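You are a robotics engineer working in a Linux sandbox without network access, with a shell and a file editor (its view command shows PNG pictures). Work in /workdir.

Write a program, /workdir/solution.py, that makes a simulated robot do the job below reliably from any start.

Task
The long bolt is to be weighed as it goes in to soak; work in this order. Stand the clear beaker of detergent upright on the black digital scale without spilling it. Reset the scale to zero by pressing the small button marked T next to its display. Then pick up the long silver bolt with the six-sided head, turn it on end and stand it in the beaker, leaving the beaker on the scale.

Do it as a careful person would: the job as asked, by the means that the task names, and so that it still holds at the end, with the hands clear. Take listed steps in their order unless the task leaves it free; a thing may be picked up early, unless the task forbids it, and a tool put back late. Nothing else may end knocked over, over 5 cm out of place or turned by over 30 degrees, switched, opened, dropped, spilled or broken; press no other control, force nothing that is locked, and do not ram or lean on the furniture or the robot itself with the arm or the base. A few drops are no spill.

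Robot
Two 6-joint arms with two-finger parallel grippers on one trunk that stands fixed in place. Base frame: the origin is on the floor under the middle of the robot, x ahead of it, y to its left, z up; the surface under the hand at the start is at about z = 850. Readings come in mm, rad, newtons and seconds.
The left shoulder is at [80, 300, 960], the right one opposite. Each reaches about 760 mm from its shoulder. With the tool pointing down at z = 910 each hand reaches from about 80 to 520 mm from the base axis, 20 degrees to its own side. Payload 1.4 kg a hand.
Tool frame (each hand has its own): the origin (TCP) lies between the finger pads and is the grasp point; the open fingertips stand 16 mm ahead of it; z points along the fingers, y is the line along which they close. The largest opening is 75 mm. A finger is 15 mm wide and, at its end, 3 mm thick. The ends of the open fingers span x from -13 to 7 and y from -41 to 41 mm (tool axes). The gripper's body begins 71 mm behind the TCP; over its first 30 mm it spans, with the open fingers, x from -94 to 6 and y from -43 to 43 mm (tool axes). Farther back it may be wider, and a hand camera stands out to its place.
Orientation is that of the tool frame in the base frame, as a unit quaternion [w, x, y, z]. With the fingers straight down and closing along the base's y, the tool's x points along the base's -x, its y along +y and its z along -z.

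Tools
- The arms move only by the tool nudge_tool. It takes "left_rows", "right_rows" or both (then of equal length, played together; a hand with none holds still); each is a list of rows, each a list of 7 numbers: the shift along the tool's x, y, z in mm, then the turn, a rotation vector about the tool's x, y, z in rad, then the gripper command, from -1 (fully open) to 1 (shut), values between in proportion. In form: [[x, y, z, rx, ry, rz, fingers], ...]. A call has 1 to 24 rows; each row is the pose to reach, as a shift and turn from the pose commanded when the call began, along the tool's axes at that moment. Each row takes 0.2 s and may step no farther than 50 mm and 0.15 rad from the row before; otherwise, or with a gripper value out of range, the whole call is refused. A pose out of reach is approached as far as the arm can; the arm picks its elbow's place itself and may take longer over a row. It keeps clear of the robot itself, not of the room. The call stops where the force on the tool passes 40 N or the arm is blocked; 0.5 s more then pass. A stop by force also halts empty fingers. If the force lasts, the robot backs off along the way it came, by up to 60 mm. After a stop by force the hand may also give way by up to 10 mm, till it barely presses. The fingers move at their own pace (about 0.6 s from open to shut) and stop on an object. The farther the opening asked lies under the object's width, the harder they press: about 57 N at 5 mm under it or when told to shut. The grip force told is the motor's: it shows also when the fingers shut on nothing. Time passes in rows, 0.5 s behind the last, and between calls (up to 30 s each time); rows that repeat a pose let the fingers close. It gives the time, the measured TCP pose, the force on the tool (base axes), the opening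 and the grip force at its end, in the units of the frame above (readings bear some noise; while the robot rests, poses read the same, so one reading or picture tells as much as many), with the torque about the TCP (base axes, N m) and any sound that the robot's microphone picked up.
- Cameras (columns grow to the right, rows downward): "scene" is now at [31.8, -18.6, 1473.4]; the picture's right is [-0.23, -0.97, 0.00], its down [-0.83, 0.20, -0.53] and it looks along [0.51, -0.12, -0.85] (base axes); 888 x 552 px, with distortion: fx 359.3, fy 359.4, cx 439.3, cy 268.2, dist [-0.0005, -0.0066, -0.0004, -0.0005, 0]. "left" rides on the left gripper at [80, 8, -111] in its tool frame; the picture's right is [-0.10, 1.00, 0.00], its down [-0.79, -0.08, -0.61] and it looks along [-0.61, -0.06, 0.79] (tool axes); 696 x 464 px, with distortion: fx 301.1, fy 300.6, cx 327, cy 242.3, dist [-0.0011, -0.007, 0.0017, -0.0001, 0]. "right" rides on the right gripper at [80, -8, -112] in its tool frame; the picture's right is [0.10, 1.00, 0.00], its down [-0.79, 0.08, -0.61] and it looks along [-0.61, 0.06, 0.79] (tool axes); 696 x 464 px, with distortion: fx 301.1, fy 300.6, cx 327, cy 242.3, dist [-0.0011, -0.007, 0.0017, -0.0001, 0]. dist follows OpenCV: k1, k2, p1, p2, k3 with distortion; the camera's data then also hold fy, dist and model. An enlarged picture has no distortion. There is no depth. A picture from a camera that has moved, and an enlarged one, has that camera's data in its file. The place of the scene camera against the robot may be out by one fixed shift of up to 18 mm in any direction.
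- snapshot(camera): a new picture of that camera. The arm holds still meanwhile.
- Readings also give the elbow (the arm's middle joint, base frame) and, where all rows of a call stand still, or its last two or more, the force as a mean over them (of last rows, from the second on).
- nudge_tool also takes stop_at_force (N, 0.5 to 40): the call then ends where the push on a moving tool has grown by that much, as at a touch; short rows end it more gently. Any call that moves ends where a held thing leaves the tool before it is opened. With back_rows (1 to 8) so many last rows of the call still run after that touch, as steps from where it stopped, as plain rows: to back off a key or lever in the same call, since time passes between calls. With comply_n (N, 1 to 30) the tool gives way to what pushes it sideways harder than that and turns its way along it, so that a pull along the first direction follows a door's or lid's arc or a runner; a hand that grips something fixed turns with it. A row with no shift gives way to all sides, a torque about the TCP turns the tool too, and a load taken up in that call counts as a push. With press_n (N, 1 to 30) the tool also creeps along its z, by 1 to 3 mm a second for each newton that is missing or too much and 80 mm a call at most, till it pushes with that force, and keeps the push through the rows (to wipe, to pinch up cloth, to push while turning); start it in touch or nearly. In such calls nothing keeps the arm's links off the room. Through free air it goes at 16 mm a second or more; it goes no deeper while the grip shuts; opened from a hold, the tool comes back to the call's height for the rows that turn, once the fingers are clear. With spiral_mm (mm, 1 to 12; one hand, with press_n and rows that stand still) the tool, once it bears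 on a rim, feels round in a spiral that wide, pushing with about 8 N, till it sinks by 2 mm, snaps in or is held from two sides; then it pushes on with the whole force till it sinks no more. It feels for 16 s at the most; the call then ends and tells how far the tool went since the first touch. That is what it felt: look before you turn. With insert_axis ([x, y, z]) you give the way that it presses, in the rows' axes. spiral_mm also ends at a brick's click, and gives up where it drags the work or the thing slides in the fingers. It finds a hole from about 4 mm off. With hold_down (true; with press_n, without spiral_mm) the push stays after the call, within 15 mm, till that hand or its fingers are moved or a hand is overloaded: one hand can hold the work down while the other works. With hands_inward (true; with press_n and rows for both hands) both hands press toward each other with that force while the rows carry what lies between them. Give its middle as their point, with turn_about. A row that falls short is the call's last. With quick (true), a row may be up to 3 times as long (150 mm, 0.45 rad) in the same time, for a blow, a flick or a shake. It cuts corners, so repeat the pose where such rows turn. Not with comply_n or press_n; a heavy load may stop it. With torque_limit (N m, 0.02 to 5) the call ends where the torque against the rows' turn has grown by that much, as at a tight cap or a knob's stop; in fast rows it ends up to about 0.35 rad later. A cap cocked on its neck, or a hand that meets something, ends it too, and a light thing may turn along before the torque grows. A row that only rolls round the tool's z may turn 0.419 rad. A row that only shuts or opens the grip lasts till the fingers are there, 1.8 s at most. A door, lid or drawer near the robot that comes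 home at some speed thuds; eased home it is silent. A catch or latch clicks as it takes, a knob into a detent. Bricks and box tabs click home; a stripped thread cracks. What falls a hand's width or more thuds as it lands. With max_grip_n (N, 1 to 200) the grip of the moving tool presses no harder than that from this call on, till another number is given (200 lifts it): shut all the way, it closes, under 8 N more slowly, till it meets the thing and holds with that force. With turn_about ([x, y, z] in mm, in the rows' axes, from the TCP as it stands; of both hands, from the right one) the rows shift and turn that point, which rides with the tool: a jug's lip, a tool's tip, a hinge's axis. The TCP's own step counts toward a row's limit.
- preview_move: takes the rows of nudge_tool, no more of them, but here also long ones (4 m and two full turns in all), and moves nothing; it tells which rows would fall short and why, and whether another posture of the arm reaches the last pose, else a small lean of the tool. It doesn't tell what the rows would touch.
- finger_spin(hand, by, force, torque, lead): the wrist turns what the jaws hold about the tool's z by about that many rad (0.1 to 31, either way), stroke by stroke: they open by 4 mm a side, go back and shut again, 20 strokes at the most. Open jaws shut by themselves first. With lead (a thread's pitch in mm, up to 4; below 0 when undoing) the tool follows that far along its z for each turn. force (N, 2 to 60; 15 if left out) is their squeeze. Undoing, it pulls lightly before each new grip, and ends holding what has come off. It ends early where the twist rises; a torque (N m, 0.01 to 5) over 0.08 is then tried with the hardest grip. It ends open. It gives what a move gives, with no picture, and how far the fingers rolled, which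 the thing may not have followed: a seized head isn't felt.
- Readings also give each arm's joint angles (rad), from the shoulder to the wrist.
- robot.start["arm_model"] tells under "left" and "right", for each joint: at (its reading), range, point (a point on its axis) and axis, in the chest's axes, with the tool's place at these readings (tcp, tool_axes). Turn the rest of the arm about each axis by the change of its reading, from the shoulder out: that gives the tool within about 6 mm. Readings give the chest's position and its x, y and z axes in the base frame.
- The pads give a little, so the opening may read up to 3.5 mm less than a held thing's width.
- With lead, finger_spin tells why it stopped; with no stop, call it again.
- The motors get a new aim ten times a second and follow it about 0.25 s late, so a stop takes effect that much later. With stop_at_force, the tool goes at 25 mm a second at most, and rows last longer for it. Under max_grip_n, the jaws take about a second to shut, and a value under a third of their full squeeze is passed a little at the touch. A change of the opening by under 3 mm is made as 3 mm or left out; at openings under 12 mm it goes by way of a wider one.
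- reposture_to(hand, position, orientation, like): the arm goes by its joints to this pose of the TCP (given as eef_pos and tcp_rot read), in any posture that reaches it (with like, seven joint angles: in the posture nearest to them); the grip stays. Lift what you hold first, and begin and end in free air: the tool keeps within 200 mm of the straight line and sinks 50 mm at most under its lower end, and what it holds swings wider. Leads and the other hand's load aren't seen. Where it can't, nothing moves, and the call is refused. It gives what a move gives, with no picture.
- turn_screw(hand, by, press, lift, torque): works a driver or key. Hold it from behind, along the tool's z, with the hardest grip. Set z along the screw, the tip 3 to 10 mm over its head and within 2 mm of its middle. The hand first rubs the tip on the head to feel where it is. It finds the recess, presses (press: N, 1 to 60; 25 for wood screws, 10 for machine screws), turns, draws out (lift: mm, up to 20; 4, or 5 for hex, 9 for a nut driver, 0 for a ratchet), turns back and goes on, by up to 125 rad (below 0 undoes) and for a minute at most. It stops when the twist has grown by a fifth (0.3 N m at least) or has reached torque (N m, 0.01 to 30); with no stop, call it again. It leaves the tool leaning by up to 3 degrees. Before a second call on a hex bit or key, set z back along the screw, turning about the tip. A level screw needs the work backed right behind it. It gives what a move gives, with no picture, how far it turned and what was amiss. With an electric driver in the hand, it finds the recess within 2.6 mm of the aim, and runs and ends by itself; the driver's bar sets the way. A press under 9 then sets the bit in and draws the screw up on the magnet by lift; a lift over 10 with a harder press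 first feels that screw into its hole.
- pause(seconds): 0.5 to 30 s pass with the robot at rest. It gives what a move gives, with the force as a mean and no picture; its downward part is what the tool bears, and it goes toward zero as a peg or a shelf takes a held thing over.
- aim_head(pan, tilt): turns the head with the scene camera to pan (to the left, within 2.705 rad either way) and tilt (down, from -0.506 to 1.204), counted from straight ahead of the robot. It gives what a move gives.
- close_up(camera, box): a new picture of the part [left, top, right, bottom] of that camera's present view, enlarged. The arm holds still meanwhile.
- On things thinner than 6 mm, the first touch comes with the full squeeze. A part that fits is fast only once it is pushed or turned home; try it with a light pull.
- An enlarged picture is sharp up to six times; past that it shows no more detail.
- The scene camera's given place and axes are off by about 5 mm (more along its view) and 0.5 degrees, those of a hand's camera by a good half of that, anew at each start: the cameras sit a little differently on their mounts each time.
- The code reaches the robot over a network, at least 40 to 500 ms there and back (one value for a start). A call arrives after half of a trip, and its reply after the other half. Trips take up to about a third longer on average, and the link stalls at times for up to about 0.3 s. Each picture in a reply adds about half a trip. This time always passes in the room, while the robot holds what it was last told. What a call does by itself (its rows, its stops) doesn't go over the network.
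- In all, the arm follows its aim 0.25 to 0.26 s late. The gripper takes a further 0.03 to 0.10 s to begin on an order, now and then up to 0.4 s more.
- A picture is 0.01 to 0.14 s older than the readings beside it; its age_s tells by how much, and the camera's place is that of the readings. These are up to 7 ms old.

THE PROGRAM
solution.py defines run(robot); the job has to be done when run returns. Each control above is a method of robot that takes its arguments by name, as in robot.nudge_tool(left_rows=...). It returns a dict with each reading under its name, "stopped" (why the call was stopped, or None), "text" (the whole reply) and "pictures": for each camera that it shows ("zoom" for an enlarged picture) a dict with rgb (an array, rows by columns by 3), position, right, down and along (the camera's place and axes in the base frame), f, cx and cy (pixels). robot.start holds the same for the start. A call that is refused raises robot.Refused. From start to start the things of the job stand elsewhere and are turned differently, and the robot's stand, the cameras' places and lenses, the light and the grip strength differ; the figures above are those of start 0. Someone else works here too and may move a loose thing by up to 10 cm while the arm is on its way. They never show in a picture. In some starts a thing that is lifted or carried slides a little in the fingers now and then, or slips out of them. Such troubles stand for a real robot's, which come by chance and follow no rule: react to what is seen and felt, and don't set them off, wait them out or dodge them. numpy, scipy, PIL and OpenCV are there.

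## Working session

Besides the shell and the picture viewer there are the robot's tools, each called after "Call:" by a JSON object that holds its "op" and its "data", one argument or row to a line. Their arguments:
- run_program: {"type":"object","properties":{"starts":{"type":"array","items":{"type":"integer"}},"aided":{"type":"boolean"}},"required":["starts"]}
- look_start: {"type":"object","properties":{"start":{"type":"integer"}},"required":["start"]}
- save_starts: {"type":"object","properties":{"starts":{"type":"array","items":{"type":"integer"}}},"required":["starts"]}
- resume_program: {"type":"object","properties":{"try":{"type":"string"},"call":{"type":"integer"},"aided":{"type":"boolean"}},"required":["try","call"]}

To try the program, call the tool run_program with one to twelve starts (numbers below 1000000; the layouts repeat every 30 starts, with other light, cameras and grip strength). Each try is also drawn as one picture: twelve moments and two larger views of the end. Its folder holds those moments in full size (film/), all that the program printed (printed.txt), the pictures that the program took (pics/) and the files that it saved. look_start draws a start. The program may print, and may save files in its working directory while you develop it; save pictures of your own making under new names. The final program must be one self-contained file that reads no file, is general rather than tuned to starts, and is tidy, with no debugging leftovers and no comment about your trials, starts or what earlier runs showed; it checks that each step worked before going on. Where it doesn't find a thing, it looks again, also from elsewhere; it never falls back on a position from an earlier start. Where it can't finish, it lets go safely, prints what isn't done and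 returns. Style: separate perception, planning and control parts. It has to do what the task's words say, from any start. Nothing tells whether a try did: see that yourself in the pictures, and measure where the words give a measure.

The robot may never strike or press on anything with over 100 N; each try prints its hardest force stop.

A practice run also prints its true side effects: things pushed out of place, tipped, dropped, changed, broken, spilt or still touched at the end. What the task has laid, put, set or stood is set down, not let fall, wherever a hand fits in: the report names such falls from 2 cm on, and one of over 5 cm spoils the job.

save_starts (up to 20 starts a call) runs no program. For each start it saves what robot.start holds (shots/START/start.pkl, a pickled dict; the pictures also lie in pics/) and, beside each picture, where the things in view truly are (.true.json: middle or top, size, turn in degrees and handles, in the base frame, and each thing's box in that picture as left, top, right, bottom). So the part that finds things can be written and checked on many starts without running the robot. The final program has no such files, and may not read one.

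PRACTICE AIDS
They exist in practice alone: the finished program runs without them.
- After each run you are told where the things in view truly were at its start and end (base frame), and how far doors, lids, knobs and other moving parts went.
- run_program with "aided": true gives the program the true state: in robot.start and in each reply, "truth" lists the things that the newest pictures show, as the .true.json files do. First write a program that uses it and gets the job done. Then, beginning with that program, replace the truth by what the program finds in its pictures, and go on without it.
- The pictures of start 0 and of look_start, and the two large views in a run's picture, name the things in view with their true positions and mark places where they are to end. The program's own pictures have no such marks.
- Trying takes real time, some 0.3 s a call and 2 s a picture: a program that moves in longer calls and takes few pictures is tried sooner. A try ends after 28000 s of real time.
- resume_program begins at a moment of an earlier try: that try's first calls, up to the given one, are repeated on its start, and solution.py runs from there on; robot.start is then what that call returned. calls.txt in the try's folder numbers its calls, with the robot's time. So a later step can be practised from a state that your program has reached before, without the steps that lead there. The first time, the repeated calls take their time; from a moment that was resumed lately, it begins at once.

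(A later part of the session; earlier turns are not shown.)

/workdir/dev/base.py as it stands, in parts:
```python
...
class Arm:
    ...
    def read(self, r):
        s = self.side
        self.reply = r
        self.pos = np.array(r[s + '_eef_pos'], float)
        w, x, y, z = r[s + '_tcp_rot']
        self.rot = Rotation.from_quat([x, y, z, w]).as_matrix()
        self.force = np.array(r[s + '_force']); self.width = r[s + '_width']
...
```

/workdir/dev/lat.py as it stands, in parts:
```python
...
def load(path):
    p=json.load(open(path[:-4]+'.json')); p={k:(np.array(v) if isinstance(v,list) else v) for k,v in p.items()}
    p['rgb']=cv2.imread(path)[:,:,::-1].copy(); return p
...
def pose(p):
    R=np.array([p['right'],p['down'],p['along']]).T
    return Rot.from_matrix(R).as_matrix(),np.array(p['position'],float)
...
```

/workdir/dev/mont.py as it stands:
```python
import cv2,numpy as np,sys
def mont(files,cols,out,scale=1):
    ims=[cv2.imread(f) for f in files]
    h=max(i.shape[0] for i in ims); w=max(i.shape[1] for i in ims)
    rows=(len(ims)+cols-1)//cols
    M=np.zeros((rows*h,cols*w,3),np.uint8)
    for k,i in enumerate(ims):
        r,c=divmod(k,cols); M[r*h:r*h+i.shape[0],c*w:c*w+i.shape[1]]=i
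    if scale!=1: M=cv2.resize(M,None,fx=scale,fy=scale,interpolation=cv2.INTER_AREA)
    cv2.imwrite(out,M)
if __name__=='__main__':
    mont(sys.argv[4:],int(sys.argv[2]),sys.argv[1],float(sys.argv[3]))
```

Call:
{"op": "run_program", "data": {
  "starts": [0]
}}

```text
start 0: the program ran to its end; ended at 106 s after 88 calls; force stops 0; side effects: none; picture: runs/005_start0/film.png
truly, at the start (base frame, mm): cup of bath detergent middle [480.0, 173.0, 897.0], turned -59.0 degrees; small digital scale pan top [728.0, 20.0, 868.0], turned -90.0 degrees; small digital scale tare button middle [624.0, -35.0, 869.0], slid to -0.0 (shut 0.0, open 2.0); long hex bolt middle [451.0, -87.0, 856.0], turned -124.0 degrees; face gear middle [555.0, -310.0, 857.0], turned -90.0 degrees; scorched armature middle [470.0, -500.0, 871.0], turned -90.0 degrees; grease brush middle [395.0, -520.0, 858.0], turned -90.0 degrees; new armature middle [545.0, -500.0, 871.0], turned -90.0 degrees; ball bearing started in its seat middle [675.0, -350.0, 872.0], slid to 0.0 (shut 0.0, open 6.0); motor end shield middle [675.0, -350.0, 860.0], turned -90.0 degrees; hammer gear case middle [770.0, 356.0, 894.0], turned -67.0 degrees; fuse test key middle [671.0, -556.0, 880.0], slid to -0.0 (shut 0.0, open 2.0); small digital scale middle [710.0, 20.0, 859.0], turned -90.0 degrees; hammer plug middle [687.0, 616.0, 866.0], turned -60.0 degrees; cartridge fuse middle [660.0, -639.0, 855.0], turned -90.0 degrees; hammer armature middle [796.0, 509.0, 893.0], turned to -0.0 degrees (shut 0.0, open 360.0)
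truly, at the end (base frame, mm): cup of bath detergent middle [480.0, 173.0, 897.0], turned -59.0 degrees; small digital scale pan top [728.0, 20.0, 868.0], turned -90.0 degrees; small digital scale tare button middle [624.0, -35.0, 869.0], slid to -0.0 (shut 0.0, open 2.0); long hex bolt middle [451.0, -87.0, 856.0], turned -124.0 degrees; face gear middle [555.0, -310.0, 857.0], turned -90.0 degrees; ball bearing started in its seat middle [675.0, -350.0, 872.0], slid to 0.0 (shut 0.0, open 6.0); motor end shield middle [675.0, -350.0, 860.0], turned -90.0 degrees; grease brush middle [395.0, -520.0, 858.0], turned -90.0 degrees; new armature middle [545.0, -500.0, 871.0], turned -90.0 degrees; small digital scale middle [710.0, 20.0, 859.0], turned -90.0 degrees; crank gear in the case middle [714.0, 456.0, 917.0], turned to -0.0 degrees (shut 0.0, open 360.0)
truly, parts that move: small digital scale tare button slides from 0 (shut) to 2 (open) mm: -0 at the start, -0 to -0 on the way, -0 at the end; ball bearing started in its seat slides from 0 (shut) to 6 (open) mm: 0 at the start, 0 to 0 on the way, 0 at the end; fuse test key slides from 0 (shut) to 2 (open) mm: -0 at the start, -0 to -0 on the way, -0 at the end; hammer armature turns from 0 (shut) to 360 (open) degrees: -0 at the start, -0 to -0 on the way, -0 at the end; press ram slides from 0 (shut) to 32 (open) mm: 0 at the start, 0 to 0 on the way, 0 at the end; crank gear in the case turns from 0 (shut) to 360 (open) degrees: -0 at the start, -0 to -0 on the way, -0 at the end
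2] None
right t 84.6 [ 408.8 -225.1  865. ] F [ 4.1  0.  10.3] w 0.0 43.8 q [0.211, 0.565, 0.0, 1.559, 1.021, 1.571, 0.002] None
right t 85.7 [ 408.8 -225.3  864.9] F [ 5.7  0.6 12.3] w 0.0 43.3 q [0.211, 0.565, 0.0, 1.559, 1.019, 1.571, 0.002] None
right t 86.9 [ 408.7 -224.9  864.6] F [ 5.9 -0.2 12.9] w 0.0 44.0 q [0.213, 0.564, 0.0, 1.562, 1.016, 1.571, 0.002] None
right t 87.8 [ 405.  -225.8  877.8] F [-3.8 -1.6 -1.4] w 0.0 44.0 q [0.211, 0.559, 0.0, 1.522, 1.087, 1.571, 0.002] None
right t 89.2 [ 411.1 -225.4  938.4] F [ 0.   0.8 -0.7] w 0.0 44.2 q [0.209, 0.7, 0.0, 1.087, 1.522, 1.571, 0.0] None
right t 90.3 [ 410.1 -225.8  883.8] F [-9.2 -2.2 -1.8] w 0.0 43.9 q [0.209, 0.826, 0.0, 1.124, 1.459, 1.573, -0.005] None
    err [-0.1  0.8 -1.8] [ 0.  -0.3 -0.2]
right t 91.3 [ 411.4 -224.7  882.1] F [0.8 0.3 0.4] w 0.0 43.5 q [0.213, 0.826, 0.0, 1.129, 1.447, 1.573, -0.002] None
    err [-1.4 -0.3 -0.1] [-0.   0.1 -0.2]
PITCH -15
right t 92.5 [ 410.6 -224.5  880.3] F [-0.5  0.5  1.5] w 0.0 44.1 q [0.213, 0.826, 0.0, 1.136, 1.442, 1.573, -0.002] None
right t 93.6 [ 409.9 -225.   875.9] F [4.  0.7 1.2] w 0.0 43.7 q [0.211, 0.826, 0.0, 1.154, 1.424, 1.573, -0.002] None
right t 94.8 [ 410.4 -224.3  874.9] F [ 0.4 -0.9  0.6] w 0.0 44.1 q [0.213, 0.826, 0.0, 1.157, 1.417, 1.571, -0.002] None
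right t 95.9 [ 410.8 -224.   871.6] F [ 0.1 -1.1  1.7] w 0.0 43.6 q [0.213, 0.829, 0.0, 1.164, 1.405, 1.571, 0.0] None
right t 97.0 [ 410.7 -224.2  868.9] F [-0.3  0.1  1. ] w 0.0 43.7 q [0.213, 0.831, 0.0, 1.171, 1.398, 1.571, -0.002] None
right t 98.2 [ 410.8 -224.1  867.8] F [3.5 1.3 3.9] w 0.0 44.1 q [0.213, 0.831, 0.0, 1.175, 1.393, 1.573, 0.0] None
right t 99.4 [ 410.9 -224.1  867.6] F [ 2.1 -0.4  4.1] w 0.0 43.9 q [0.213, 0.831, 0.0, 1.175, 1.393, 1.573, 0.0] None
right t 100.5 [ 411.1 -224.   867.4] F [1.9 0.5 6.1] w 0.0 43.6 q [0.213, 0.833, 0.0, 1.175, 1.391, 1.573, 0.0] None
right t 101.7 [ 411.1 -224.2  867.1] F [ 6.8 -0.4  8.1] w 0.0 43.6 q [0.215, 0.831, 0.0, 1.176, 1.388, 1.573, 0.0] None
right t 102.8 [ 411.5 -224.2  866.7] F [6.1 0.7 8.6] w 0.0 43.9 q [0.213, 0.831, 0.0, 1.176, 1.386, 1.573, 0.0] None
right t 104.0 [ 411.3 -223.8  866.6] F [ 4.5  0.5 10. ] w 0.0 43.9 q [0.215, 0.826, 0.0, 1.187, 1.377, 1.573, 0.0] None
right t 105.1 [ 411.5 -223.8  866.4] F [ 7.   1.3 10.9] w 0.0 43.6 q [0.215, 0.826, 0.0, 1.187, 1.375, 1.573, 0.0] None
right t 106.2 [ 411.2 -224.4  884.1] F [-9.7 -1.2 -0.4] w 0.0 44.0 q [0.213, 0.827, 0.0, 1.117, 1.459, 1.573, -0.002] None
```

```bash
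cd /workdir; R=runs/005_start0; awk '/PITCH 90/,/PITCH -15/' $R/printed.txt | sed 's/ w .*//; s/right t [0-9.]* //' | grep -v err | paste -sd' ' | sed 's/PITCH/\nPITCH/g; s/\[ *[-0-9.]* *[-0-9.]* */[/g'; python3 dev/mont.py view/a.png 2 1 $R/pics/*zoom.png $(ls $R/pics/*_right.png | tail -1)
```

```text
PITCH 90 [961.6] F [1.9] [958.7] F [2.4] [957.3] F [1.7] [955.5] F [4.5] [953.2] F [3.2] [952.1] F [3.5] [953.1] F [5.5] [954.2] F [9. ] [955.7] F [16. ] [976. ] F [-4.7] [958.6] F [-2.9] [946. ] F [4.2] [932.4] F [3.4] [932. ] F [-0.2] 
PITCH 75 [932.4] F [2.8] [928.8] F [1.7] [925.3] F [1.7] [922.9] F [2.4] [919.5] F [2.4] [917.5] F [1.6] [914.1] F [3.7] [914.1] F [10.2] [914.5] F [12.5] [914.6] F [20.1] [933.8] F [-3.9] [968.6] F [-2.8] [889.1] F [3.1] [883.4] F [1.1] [883.4] F [1.2] 
PITCH 45 [883.3] F [2.1] [880.7] F [1.7] [878. ] F [2.6] [873.5] F [1.3] [871.2] F [2.9] [868.1] F [2.3] [865.4] F [1.4] [864.8] F [4.5] [864.6] F [5.4] [864.6] F [6. ] [864.2] F [7.5] [863.9] F [9.2] [875.3] F [-4.2] [970.3] F [-3.3] [887. ] F [1.8] [881.8] F [1.1] 
PITCH 0 [878.7] F [1.2] [874.9] F [2.1] [871.1] F [1.3] [868.3] F [1. ] [865.9] F [1.8] [865.4] F [3.1] [865.4] F [6.2] [865.3] F [7. ] [865.1] F [8.9] [865. ] F [10.3] [864.9] F [12.3] [864.6] F [12.9] [877.8] F [-1.4] [938.4] F [-0.7] [883.8] F [-1.8] [882.1] F [0.4] 
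PITCH -15
```

View /workdir/view/a.png

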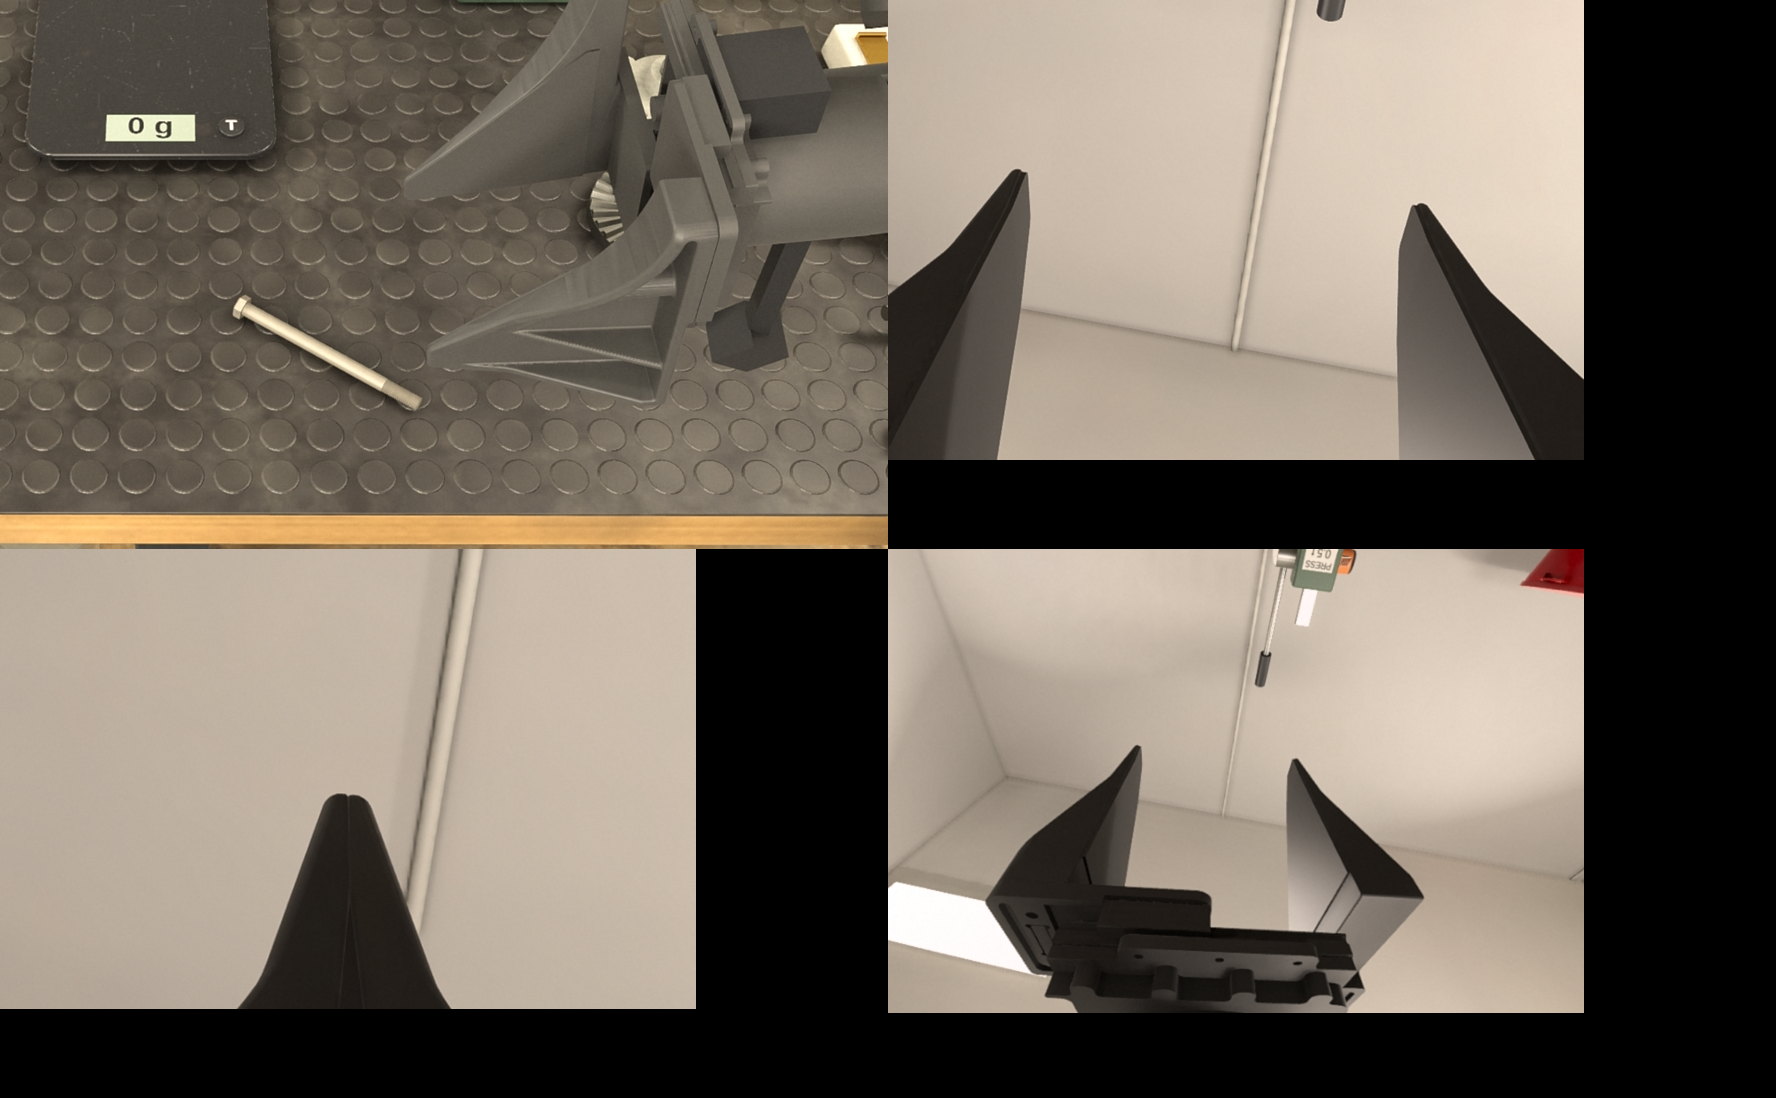

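```bash
mkdir -p /workdir/src; cd /workdir/src; cat > a_head.py <<'E'
"""Stand the beaker on the scale, tare the scale, then stand the long bolt in the beaker.

Lengths are in mm and angles in rad, in the robot's base frame unless said otherwise.
Parts: geometry, perception (pictures to places), planning (places to poses), control (arms,
cameras and the steps of the job).
"""
import itertools
from dataclasses import dataclass, replace

import cv2
import numpy as np
from scipy import ndimage
from scipy.optimize import least_squares
from scipy.spatial.transform import Rotation

# The bench and its studded mat.
BENCH = 850.0
WORK_AREA = (230.0, 900.0, -470.0, 480.0)       # x from, x to, y from, y to
STUD_PITCH = np.array([26.7, 27.0])
STUD_RADIUS = 10.1

# The beaker.
BEAKER_HEIGHT = 95.0
BEAKER_RADIUS = 34.0
BEAKER_FLOOR = 3.0
LIQUID_RADIUS = 33.5
LIQUID_SPAN = (1.5, 19.0)                       # above the beaker's foot

# The scale.
SCALE_HEIGHT = 18.0
DISPLAY_SIZE = np.array([60.0, 22.0])
BUTTON_ASIDE = 55.0                             # from the display's middle
BUTTON_RISE = 3.0
PAN_BEHIND = 104.0                              # from the display's middle
PAN_HALF = np.array([70.0, 73.0])               # depth, width

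# The bolt.
BOLT_LENGTH = 124.0
BOLT_RADIUS = 4.0
BOLT_AXIS_HEIGHT = 5.0

# The hand, in the tool frame.
FINGER_END = np.array([2.0, 0.0, 16.0])
FINGER_APEX = np.array([4.0, 38.8, 15.0])       # of the open finger, as the hand camera sees it
CAMERA_FOOT = np.array([[101.0, 0.0, -141.0], [88.0, 0.0, -100.0]])
FULL_OPENING = 75.0

UP = np.array([0.0, 0.0, 1.0])


# ---------------------------------------------------------------------------------------------
# Geometry
# ---------------------------------------------------------------------------------------------

def norm(v):
    return float(np.linalg.norm(v))


def unit(v):
    return np.asarray(v, float) / norm(v)


def level(v):
    """The horizontal part of a vector."""
    return np.array([v[0], v[1], 0.0])


def at_height(point, z):
    return np.array([point[0], point[1], z])


def heading(angle):
    return np.array([np.cos(angle), np.sin(angle), 0.0])


def bearing(v):
    return float(np.arctan2(v[1], v[0]))


def wrap(angle):
    return (angle + np.pi) % (2 * np.pi) - np.pi


def turn(rotation_vector):
    return Rotation.from_rotvec(rotation_vector).as_matrix()


def rotvec(matrix):
    return Rotation.from_matrix(matrix).as_rotvec()


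def attitude(yaw, pitch):
    """Tool axes with the fingers closing horizontally, raised by pitch from straight down."""
    return turn([0, 0, yaw]) @ turn([0, np.pi - pitch, 0])


@dataclass
class Pose:
    pos: np.ndarray
    rot: np.ndarray

    def shifted(self, shift):
        return Pose(self.pos + shift, self.rot)

    def to_base(self, points):
        return self.pos + np.asarray(points) @ self.rot.T

    def to_local(self, points):
        return (np.asarray(points) - self.pos) @ self.rot

    def toward(self, other, share):
        swing = turn(share * rotvec(other.rot @ self.rot.T))
        return Pose(self.pos + share * (other.pos - self.pos), swing @ self.rot)

E
cat > b_percept.py <<'E'

# ---------------------------------------------------------------------------------------------
# Perception
# ---------------------------------------------------------------------------------------------

@dataclass
class View:
    """A picture with its camera's pose (axes: right, down, along) and lens."""
    rgb: np.ndarray
    pose: Pose
    focal: np.ndarray
    centre: np.ndarray
    dist: np.ndarray

    @staticmethod
    def of(picture):
        axes = np.array([picture['right'], picture['down'], picture['along']], float).T
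        return View(np.asarray(picture['rgb'], np.float32),
                    Pose(np.array(picture['position'], float), turn(rotvec(axes))),
                    np.array([picture['f'], picture.get('fy', picture['f'])]),
                    np.array([picture['cx'], picture['cy']]),
                    np.array(picture.get('dist', np.zeros(5)), float))

    @property
    def size(self):
        return np.array(self.rgb.shape[1::-1])

    def project(self, points):
        """Pixels of points; those behind the camera land far outside the picture."""
        local = self.pose.to_local(points)
        depth = local[..., 2:]
        xy = np.where(depth > 1.0, local[..., :2] / np.maximum(depth, 1.0), 9.0)
        r2 = np.minimum((xy ** 2).sum(-1, keepdims=True), 3.0)
        k1, k2, p1, p2 = self.dist[:4]
        skew = np.array([p2, p1])
        xy = xy * (1 + k1 * r2 + k2 * r2 ** 2 + 2 * (xy @ skew)[..., None]) + r2 * skew
        return xy * self.focal + self.centre

    def rays(self, pixels):
        plain = (np.reshape(pixels, (-1, 1, 2)) - self.centre) / self.focal
        xy = cv2.undistortPoints(plain, np.eye(3), self.dist).reshape(-1, 2)
        return np.c_[xy, np.ones(len(xy))] @ self.pose.rot.T

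    def on_level(self, pixels, z):
        rays = self.rays(pixels)
        return self.pose.pos + rays * ((z - self.pose.pos[2]) / rays[:, 2:])

    def shows(self, pixels):
        return np.all((pixels >= 1) & (pixels <= self.size - 2), axis=-1)

    def rescaled(self, point, factor):
        """The point on the same line of sight, factor times as far away."""
        return self.pose.pos + factor * (point - self.pose.pos)


class Patch:
    """A view resampled on a flat rectangle: rows run along one axis, columns along the other."""

    def __init__(self, view, middle, half, step, axes=np.eye(3)[:2]):
        self.middle, self.step, self.axes = np.asarray(middle, float), step, np.asarray(axes)
        self.half = np.round(np.broadcast_to(half, 2) / step).astype(int)
        cells = np.moveaxis(np.indices(2 * self.half + 1), 0, -1)
        pixels = view.project(self.point(cells)).astype(np.float32)
        self.seen = view.shows(pixels)
        rgb = view.rgb
        shrink = norm(np.diff(view.project(self.point([self.half, self.half + 1])), axis=0))
        if 2.5 < shrink < 20:
            rgb = cv2.GaussianBlur(rgb, (0, 0), shrink / 4)
        self.rgb = cv2.remap(rgb, pixels, None, cv2.INTER_LINEAR, borderMode=cv2.BORDER_REPLICATE)
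        self.grey = self.rgb.mean(2)

    @staticmethod
    def of_work_area(view, z, step):
        x0, x1, y0, y1 = WORK_AREA
        return Patch(view, [(x0 + x1) / 2, (y0 + y1) / 2, z], [(x1 - x0) / 2, (y1 - y0) / 2], step)

    def point(self, cells):
        return self.middle + ((np.asarray(cells) - self.half) * self.step) @ self.axes


def disc(radius):
    rows, columns = np.ogrid[-int(radius):int(radius) + 1, -int(radius):int(radius) + 1]
    return (rows ** 2 + columns ** 2 <= radius ** 2).astype(np.uint8)


def blobs(mask, smallest):
    """The cells (row, column) of each connected part of a mask with enough of them."""
    labels, _ = ndimage.label(mask, np.ones((3, 3)))
    found = []
    for number, box in enumerate(ndimage.find_objects(labels), 1):
        cells = np.argwhere(labels[box] == number)
        if len(cells) >= smallest:
            found.append(cells + [box[0].start, box[1].start])
    return found


# --- Calibration: the mat's studs tell how a camera really lies, the fingers how it is mounted.

def find_studs(view, middle, half):
    """Pixels of the middles of the studs round a place on the mat."""
    patch = Patch(view, at_height(middle, BENCH), half, 0.8)
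    shade = cv2.GaussianBlur(np.log(patch.grey + 10), (0, 0), 0.8)
    edge = cv2.Sobel(shade, cv2.CV_32F, 0, 1) + 1j * cv2.Sobel(shade, cv2.CV_32F, 1, 0)
    strength = np.abs(edge) + 1e-6
    cap = np.percentile(strength[patch.seen], 85) if patch.seen.any() else 0.0
    edge = (edge / strength) ** 2 * np.minimum(strength, cap) * patch.seen
    rows, columns = np.mgrid[-18:19, -18:19]
    offset = rows + 1j * columns
    ring = np.exp(-(np.abs(offset) - STUD_RADIUS / patch.step) ** 2 / 4.5 + 2j * np.angle(offset))
    score = sum(cv2.filter2D(part(edge).astype(np.float32), -1, part(ring))
                for part in (np.real, np.imag))
    peaks = (score == cv2.dilate(score, disc(10))) & (score > 0.4 * score.max())
    cells = np.argwhere(peaks & ndimage.binary_erosion(patch.seen, iterations=10)).astype(float)
    for axis, step in enumerate(np.eye(2)):
        before, here, after = (score[tuple((cells + k * step).round().astype(int).T)]
                               for k in (-1, 0, 1))
        cells[:, axis] += np.clip((before - after) / (2 * (before + after) - 4 * here - 1e-6),
                                  -0.49, 0.49)
    return view.project(patch.point(cells))


def grid_phase(places, mat_heading):
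    """Mean phasor of places against the stud grid, per grid axis; its size is 1 on a true grid."""
    along = places @ turn([0, 0, mat_heading])[:, :2]
    return np.exp(2j * np.pi * along / STUD_PITCH).mean(-2)


def find_mat_heading(view, middle):
    studs = find_studs(view, middle, 110)
    if len(studs) < 20:
        return None
    places = view.on_level(studs, BENCH)
    return max(np.radians(np.arange(-45, 45, 0.1)),
               key=lambda angle: np.abs(grid_phase(places, angle)).sum())


def level_camera(view, middle, half, mat_heading, tilt, rise):
    """The turn and the rise of the camera (up to about tilt and rise) that square the stud grid."""
    studs = find_studs(view, middle, half)
    if len(studs) < 25:
        return None
    rays = view.rays(studs)

    def places(change):
        turned = rays @ turn(change[:3]).T
        return turned * ((BENCH - view.pose.pos[2] - change[3]) / turned[:, 2:])

    tilts = np.linspace(-tilt, tilt, 9)
    change = np.array(max(itertools.product(tilts, tilts, tilts, np.linspace(-rise, rise, 7)),
                          key=lambda c: np.abs(grid_phase(places(c), mat_heading)).sum()))
    change = np.r_[change, np.angle(grid_phase(places(change), mat_heading)) / (2 * np.pi)]

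    def misfit(c):
        steps = places(c) @ turn([0, 0, mat_heading])[:, :2] / STUD_PITCH - c[4:]
        return (steps - np.round(steps)) * STUD_PITCH

    for softness in (2.5, 0.7):
        change = least_squares(lambda c: misfit(c).ravel(), change, loss='cauchy', f_scale=softness,
                               x_scale=[0.01, 0.01, 0.01, 2, 0.05, 0.05]).x
    agree = np.linalg.norm(misfit(change), axis=1) < 1.5
    if agree.sum() < max(25, 0.6 * len(studs)) or abs(change[3]) > 1.5 * rise:
        return None
    return turn(change[:3]), float(change[3])


def find_mount_error(view, tool):
    """How far the hand camera sits from its given place (tool axes), from the open fingertips
    seen dark against a bright background."""
    grey = cv2.GaussianBlur(view.rgb.mean(2), (0, 0), 1.0)
    dark = grey < 0.55 * np.median(grey[:len(grey) // 3])
    grain = view.focal[0] / 150.0
    lines, sides = [], []
    for apex in (FINGER_APEX, FINGER_APEX * [1, -1, 1]):
        expected = view.project(tool.to_base(apex))
        window = np.abs(np.moveaxis(np.indices(dark.shape), 0, -1) - expected[::-1]).max(-1)
        fingers = blobs(dark & (window < 14 * grain), 15 * grain ** 2)
        if len(fingers) != 1:
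            return None
        top = fingers[0][:, 0].min()
        column = fingers[0][fingers[0][:, 0] <= top + 0.6 * grain, 1].mean()
        ray = unit(view.rays([column, top])[0] @ tool.rot)
        across = np.eye(3) - np.outer(ray, ray)
        lines.append(across)
        sides.append(across @ (apex - tool.to_local(view.pose.pos)))
    error = np.linalg.lstsq(np.vstack(lines), np.concatenate(sides), rcond=None)[0]
    return error if norm(error) < 12 else None


# --- The beaker is found by its blue detergent. Its place is the middle of its foot.

def blueness(rgb):
    logs = np.log(rgb + 12)
    return logs[..., 2] - (logs[..., 0] + logs[..., 1]) / 2


def search_beaker(view):
    """Roughly where the line of sight through the detergent meets the bench."""
    patch = Patch.of_work_area(view, BENCH + np.mean(LIQUID_SPAN), 2.0)
    blue = blueness(patch.rgb)
    blue = np.clip(blue - np.median(blue[patch.seen]), 0, 0.35) * patch.seen
    core, around = (cv2.filter2D(blue, -1, disc(r) / disc(r).sum()) for r in (14, 32))
    score = core - around
    cell = np.unravel_index(score.argmax(), score.shape)
    return at_height(patch.point(cell), BENCH) if score[cell] > 0.09 else None


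def liquid_outline(foot, axes=np.eye(3)):
    angles = np.linspace(0, 2 * np.pi, 72, endpoint=False)
    circle = LIQUID_RADIUS * np.c_[np.cos(angles), np.sin(angles), np.zeros(72)]
    return foot + np.vstack([circle + height * UP for height in LIQUID_SPAN]) @ axes.T


def fit_beaker(view, guess, free_height):
    """The beaker's foot from the outline of the detergent near a guess. With free_height its
    distance comes from its apparent size, else it is taken to stand as high as the guess."""
    outline = view.project(liquid_outline(guess))
    low, high = outline.min(0), outline.max(0)
    width = high[0] - low[0]
    corner = np.clip(low - 0.6 * width, 0, view.size).astype(int)
    end = np.clip(high + 0.6 * width, 0, view.size).astype(int)
    if np.any(end - corner < 20):
        return None
    crop = cv2.GaussianBlur(view.rgb[corner[1]:end[1], corner[0]:end[0]], (0, 0), width / 150)
    blue = blueness(crop)
    blue -= np.median(blue)
    area = cv2.contourArea(cv2.convexHull(outline.astype(np.float32)))
    directions = np.array([heading(a)[:2] for a in np.linspace(0, 2 * np.pi, 48, endpoint=False)])

    def clean(mask):
        mask = cv2.morphologyEx(mask.astype(np.uint8), cv2.MORPH_CLOSE, disc(width / 40 + 1))
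        return cv2.morphologyEx(mask, cv2.MORPH_OPEN, disc(width / 30 + 1))

    fits = []
    for core in blobs(clean(blue > 0.13), 0.25 * area):
        near = np.zeros(blue.shape, np.uint8)
        near[tuple(core.T)] = 1
        near = cv2.dilate(near, disc(width / 25 + 1)) > 0
        cells = np.argwhere(clean(near & (blue > 0.45 * np.median(blue[tuple(core.T)]))))
        if len(cells) < 0.25 * area:
            continue
        extent = ((cells[:, ::-1] + corner) @ directions.T).max(0) + 0.5

        def misfit(shift):
            foot = guess + shift * [1, 1, free_height]
            reach = (view.project(liquid_outline(foot)) @ directions.T).max(0)
            return (reach - extent) * 2 * LIQUID_RADIUS / width

        fit = least_squares(misfit, np.zeros(3))
        fit = least_squares(misfit, fit.x, loss='soft_l1', f_scale=0.5)
        if np.percentile(np.abs(fit.fun), 80) < 3.0:
            fits.append((fit.cost, tuple(guess + fit.x * [1, 1, free_height])))
    return np.array(min(fits)[1]) if fits else None


# --- The scale is found by its bright display and the T beside it.

@dataclass
class Scale:
    display: np.ndarray
    button: np.ndarray      # middle of its top
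    right: np.ndarray       # along the display, toward the button

    @property
    def back(self):
        return np.cross(self.right, -UP)

    @property
    def pan(self):
        return self.display + PAN_BEHIND * self.back

    def on_pan(self, point):
        """Depth and width coordinates of a point from the middle of the pan."""
        return np.array([self.back, self.right]) @ (point - self.pan)


def display_outlines(patch):
    """Middle, long axis and length of each bright rectangle that is shaped like the display."""
    grey = cv2.GaussianBlur(patch.grey, (0, 0), 0.6)
    ground = np.median(grey[patch.seen])
    brightest = cv2.dilate(grey, np.ones((int(16 / patch.step),) * 2))
    bright = (grey > (ground + brightest) / 2) & (brightest > 1.5 * ground) & patch.seen
    for cells in blobs(bright, 0.4 * DISPLAY_SIZE.prod() / patch.step ** 2):
        middle, sides, angle = cv2.minAreaRect(cells.astype(np.float32))
        sides = (np.array(sides) + 0.5) * patch.step
        angle = np.radians(angle) + (np.pi / 2 if sides[1] > sides[0] else 0)
        filled = len(cells) * patch.step ** 2 / sides.prod()
        if np.all(np.abs(np.sort(sides)[::-1] / DISPLAY_SIZE - 1) < 0.25) and filled > 0.55:
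            yield patch.point(middle), heading(angle)[:2] @ patch.axes, sides.max()


def find_t_mark(view, expected, right):
    """The middle of the white T on the dark button near an expected place."""
    patch = Patch(view, expected, 14, 0.2, [np.cross(UP, right), right])
    grey = cv2.GaussianBlur(patch.grey, (0, 0), 1.0)
    ground, top = np.median(grey), grey.max()
    if top < 1.4 * ground:
        return None
    for cells in sorted(blobs(grey > (ground + top) / 2, 150), key=len, reverse=True):
        low, high = cells.min(0), cells.max(0)
        span = (high - low) * patch.step
        if np.all((span > 4) & (span < 12)) and patch.seen[tuple(cells.T)].all():
            return patch.point((low + high) / 2)
    return None


def find_scale(view, near=None, free_height=False):
    """The scale anywhere in the work area, or the one whose display lies near a given point."""
    if near is None:
        patch = Patch.of_work_area(view, BENCH + SCALE_HEIGHT, 0.8)
    else:
        patch = Patch(view, near, 90, 0.3)
    if patch.seen.mean() < 0.05:
        return None
    for display, axis, _ in display_outlines(patch):
        for right in (axis, -axis):
            button = find_t_mark(view, display + BUTTON_ASIDE * right + BUTTON_RISE * UP, right)
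            if button is None:
                continue
            apart = level(button - display)
            factor = BUTTON_ASIDE / norm(apart) if free_height else 1.0
            return Scale(view.rescaled(display, factor), view.rescaled(button, factor), right)
    return None


def reads_zero(view, scale):
    """Whether the display shows just a 0 before its unit; None if it cannot be read."""
    patch = Patch(view, scale.display, DISPLAY_SIZE[::-1] / 2 - 1.2, 0.15,
                  [-scale.back, scale.right])
    paper, ink = np.percentile(patch.grey, [70, 1])
    written = patch.grey < (paper + ink) / 2
    glyphs = sorted(blobs(written, 8 / patch.step ** 2), key=lambda cells: cells[:, 1].mean())
    if len(glyphs) < 2 or ink > 0.7 * paper or not patch.seen.all():
        return None
    digit = np.zeros(written.shape, bool)
    digit[tuple(glyphs[0].T)] = True
    holes = blobs(ndimage.binary_fill_holes(digit) & ~digit, 20)
    return bool(len(glyphs) == 2 and len(holes) == 1
                and np.ptp(holes[0][:, 0]) > 0.5 * np.ptp(glyphs[0][:, 0]))


# --- The bolt is found as a bright bar of its own width and length.

@dataclass
class Bolt:
    head: np.ndarray        # the two ends of its axis
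    tip: np.ndarray

    @property
    def middle(self):
        return (self.head + self.tip) / 2

    @property
    def axis(self):
        return unit(self.tip - self.head)


def search_bolts(patch, count=6):
    """Middles and directions of the most bolt-like bars in a patch, best first."""
    shade = np.log(patch.grey + 10)
    shade = cv2.morphologyEx(shade, cv2.MORPH_TOPHAT, disc(9 / patch.step))
    shade = np.minimum(cv2.morphologyEx(shade, cv2.MORPH_OPEN, disc(1.6 / patch.step)), 0.6)
    shade = (shade * patch.seen).astype(np.float32)
    size = int(0.7 * BOLT_LENGTH / patch.step)
    cells = np.moveaxis(np.mgrid[-size:size + 1, -size:size + 1], 0, -1) * patch.step
    best, best_angle = np.zeros(shade.shape), np.zeros(shade.shape)
    for angle in np.arange(0, np.pi, np.pi / 60):
        along = np.abs(cells @ heading(angle)[:2])
        across = np.abs(cells @ heading(angle + np.pi / 2)[:2])
        bar = (along < BOLT_LENGTH / 2) & (across < BOLT_RADIUS - 1)
        sides = (along < BOLT_LENGTH / 2) & (across > 7) & (across < 14)
        beyond = (along > BOLT_LENGTH / 2 + 3) & (along < BOLT_LENGTH / 2 + 20) & (across < 4)
        kernel = bar / bar.sum() - sides / sides.sum() - 0.5 * beyond / beyond.sum()
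        score = cv2.filter2D(shade, -1, kernel, borderType=cv2.BORDER_CONSTANT)
        best_angle[score > best] = angle
        best = np.maximum(best, score)
    peaks = np.argwhere((best == ndimage.maximum_filter(best, int(50 / patch.step))) & (best > 0.15))
    peaks = sorted(map(tuple, peaks), key=lambda cell: -best[cell])[:count]
    return [(patch.point(cell), heading(best_angle[cell])[:2] @ patch.axes) for cell in peaks]


def fit_bolt(view, middle, axis, normal=UP):
    """The ends of a bolt that lies about there, in the plane through middle with that normal."""
    step = 0.3
    for _ in range(2):
        patch = Patch(view, middle, [BOLT_LENGTH / 2 + 30, 18], step, [axis, np.cross(normal, axis)])
        shade = np.log(cv2.GaussianBlur(patch.grey, (0, 0), 1.0) + 10)
        shade -= np.median(shade, axis=1, keepdims=True)
        rows = np.arange(-40, 41, 5) / step + patch.half[0]
        bar = cv2.blur(np.minimum(shade, 0.5), (int(2 * BOLT_RADIUS / step), int(5 / step)))
        columns = bar[rows.astype(int)].argmax(1)
        line = least_squares(lambda c: np.polyval(c, rows - patch.half[0]) - columns,
                             [0.0, np.median(columns)], loss='cauchy', f_scale=3.0).x
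        middle = patch.point([patch.half[0], line[1]])
        axis = unit(np.array([1.0, line[0]]) @ patch.axes)
    across = np.abs(np.arange(shade.shape[1]) - line[1]) * step
    core = shade[:, across < BOLT_RADIUS - 1].mean(1)
    flank = shade[:, (across > BOLT_RADIUS + 0.3) & (across < BOLT_RADIUS + 2)].mean(1)
    glow = np.median(core[rows.astype(int)])
    if glow < 0.2:
        return None
    total = np.cumsum(np.minimum(core, 0.6 * glow) - 0.22 * glow)
    first = int(total[:patch.half[0]].argmin())
    last = int(total[patch.half[0]:].argmax()) + patch.half[0]
    if abs((last - first) * step - BOLT_LENGTH) > 9 or not patch.seen[[first, last]].all():
        return None
    ends = [patch.point([row, line[1]]) for row in (first, last)]
    head = int(5 / step)
    if flank[last - head:last].mean() > flank[first:first + head].mean():
        ends.reverse()
    return Bolt(*ends)

E
cd ../dev; cat > tp.py <<'E'
import sys,json,pickle,time
exec(open('/workdir/src/a_head.py').read()+open('/workdir/src/b_percept.py').read())
from lat import load
def truth(s):
    return {x['name']:x for x in json.load(open(f'/workdir/shots/{s%30}/pics/000_scene.true.json'))['things']}
if __name__=='__main__':
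  np.set_printoptions(precision=1,suppress=True)
  for s in range(int(sys.argv[1]),int(sys.argv[2])):
    v=View.of(load(f'/workdir/shots/{s}/pics/000_scene.png')); T=truth(s); t0=time.time()
    mid=np.array([480,0,850.]); h=find_mat_heading(v,mid); lv=level_camera(v,mid,220,0.,np.radians(1.5),24)
    if lv: v.pose=Pose(v.pose.pos+UP*lv[1],lv[0]@v.pose.rot)
    t1=time.time()
    sc=find_scale(v); off=sc.button-T['small digital scale tare button']['handles'][0] if sc else np.zeros(3)
    b=search_beaker(v); b=fit_beaker(v,b,0) if b is not None else None
    c=search_bolts(Patch.of_work_area(v,855,1.5)); f=[fit_bolt(v,*x) for x in c]; g=[x for x in f if x]
    print(s,'h',h and round(np.degrees(h),1),'dz',lv and round(lv[1],1),'btn',sc and off,sc and round(norm(level(sc.button-sc.display)),1),sc and reads_zero(v,sc),'cup',None if b is None else (b-off-T['cup of bath detergent']['centre'])[:2],
      'bolt',len(c),[((x.middle-off-T['long hex bolt']['centre'])[:2],round(norm(x.head-x.tip)),round(np.degrees(wrap(bearing(x.axis)-np.radians(T['long hex bolt']['yaw']))))) for x in g],round(t1-t0,1),round(time.time()-t1,1))
E
python3 tp.py 0 30
```

```text
0 h -0.3 dz None btn [-2.8 -8.7  0. ] 55.1 False cup None bolt 6 [(array([-0.1,  1.2]), 130, 0)] 0.4 1.2
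1 h 0.1 dz -5.6 btn [-1.4 -1.   0. ] 54.2 True cup [-3.7 -1. ] bolt 6 [(array([ 0.7, -0.9]), 131, -1)] 0.3 1.2
2 h -1.3 dz None btn [20.  -0.4  0. ] 56.0 True cup [2.5 9.4] bolt 6 [] 0.3 1.2
3 h -0.7 dz None btn [16.2 -1.1  0. ] 55.9 True cup [-2.8  0.6] bolt 6 [(array([-5.7, -1.6]), 132, 1)] 0.3 1.2
4 h 0.2 dz None btn [ 16.2 -12.1   0. ] 55.7 True cup [-6.1  5.5] bolt 6 [(array([-2.5, -0.9]), 129, 0), (array([350.7, 272.9]), 118, 115)] 0.3 1.3
5 h -0.2 dz None btn [18.8 -4.9  0. ] 56.1 True cup [-3.   4.2] bolt 6 [(array([-145.6,  418.5]), 123, 86)] 0.3 1.3
6 h 0.1 dz None btn [ 5.7 -1.6  0. ] 55.2 True cup None bolt 6 [(array([-2., -2.]), 132, 2)] 0.3 1.3
7 h -0.3 dz 1.3 btn [ 4.1 -0.2  0. ] 54.6 True cup None bolt 6 [] 0.3 1.3
8 h 0.4 dz None btn [16.6  8.1  0. ] 54.7 False cup [-5.2  1.2] bolt 6 [] 0.3 1.2
9 h 0.1 dz None btn [26.3 -3.4  0. ] 56.6 True cup [-5.8  5.8] bolt 6 [(array([-7.3,  1.6]), 122, -180)] 0.3 1.1
10 h 0.0 dz None btn [11.6  5.5  0. ] 55.7 True cup None bolt 6 [(array([ 0.8, -0.6]), 130, -1)] 0.3 1.3
11 h 0.3 dz None btn [13.7  1.6  0. ] 56.4 False cup None bolt 6 [(array([-3.3,  1.4]), 130, -1)] 0.3 1.2
12 h 0.1 dz None btn [ 13.2 -13.4   0. ] 55.4 True cup [-5.3  5.6] bolt 6 [(array([-1.9,  0.9]), 130, -2), (array([341.4, 266.6]), 116, 136), (array([ 282.1, -290.1]), 124, 35)] 0.3 1.3
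13 h 0.3 dz None btn [15.1 -6.1  0. ] 56.1 True cup None bolt 6 [(array([-4.4,  0.1]), 125, 1)] 0.3 1.2
14 h -0.6 dz None btn [ 19.9 -11.7   0. ] 56.1 True cup [-4.5  6.1] bolt 6 [] 0.3 1.3
15 h -0.1 dz None btn [21.9  0.5  0. ] 55.9 True cup None bolt 6 [(array([-5.7, -0.7]), 133, 1), (array([424.4, 254.9]), 123, 80)] 0.3 1.2
16 h 0.4 dz -8.5 btn [-2.6  5.4  0. ] 55.0 True cup [0.7 0.2] bolt 6 [(array([-0.5, -0. ]), 126, 0)] 0.3 1.3
17 h -0.6 dz None btn [ 10.1 -13.9   0. ] 55.9 True cup [-2.5  6.6] bolt 6 [(array([-3.8, -2. ]), 133, -1)] 0.3 1.2
18 h 0.4 dz None btn [10.8  5.4  0. ] 55.8 True cup [-4.8 -0.5] bolt 6 [(array([-2.2,  0. ]), 130, 0)] 0.4 1.3
19 h -0.2 dz -7.4 btn [ 0.7 -3.2  0. ] 54.4 False cup None bolt 6 [(array([0.6, 0.4]), 133, 0)] 0.4 1.3
20 h -0.3 dz -15.2 btn [-0.2 -5.   0. ] 55.0 True cup [-3.4 -0.5] bolt 6 [(array([-0.6,  0.8]), 126, -1)] 0.4 1.4
21 h 0.3 dz None btn [35.4 -3.5  0. ] 56.7 False cup [-9.3  8. ] bolt 6 [] 0.4 1.3
22 h -0.1 dz None btn [26.5 -0.9  0. ] 56.1 True cup [-8.9  7.7] bolt 6 [(array([-2.5, -4.2]), 129, 0)] 0.4 1.3
23 h -0.5 dz -4.3 btn [ 5.2 -2.9  0. ] 54.1 True cup [-1.4 -0.2] bolt 6 [] 0.3 1.2
24 h -0.6 dz -4.0 btn [ 0.6 -1.1  0. ] 55.5 True cup [-2.1  2.2] bolt 6 [(array([ 0.2, -0.8]), 127, 1)] 0.3 1.3
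25 h 0.8 dz None btn None None None cup [6.2 2.7] bolt 6 [] 0.4 1.3
26 h -0.3 dz None btn [14.6 -6.9  0. ] 55.7 False cup [-7.4  3.6] bolt 6 [] 0.4 1.3
27 h -0.1 dz None btn [ 6.8 -7.5  0. ] 55.5 True cup [-2.5  2.6] bolt 6 [(array([-0.7, -2.4]), 131, -1)] 0.3 1.2
28 h -0.5 dz None btn [13.9  0.2  0. ] 55.8 True cup None bolt 6 [] 0.3 1.2
29 h 0.0 dz -4.6 btn [1.3 1.  0. ] 54.2 True cup [-1.2  1.1] bolt 6 [(array([ 0.2, -1.6]), 131, 0)] 0.3 1.1
```

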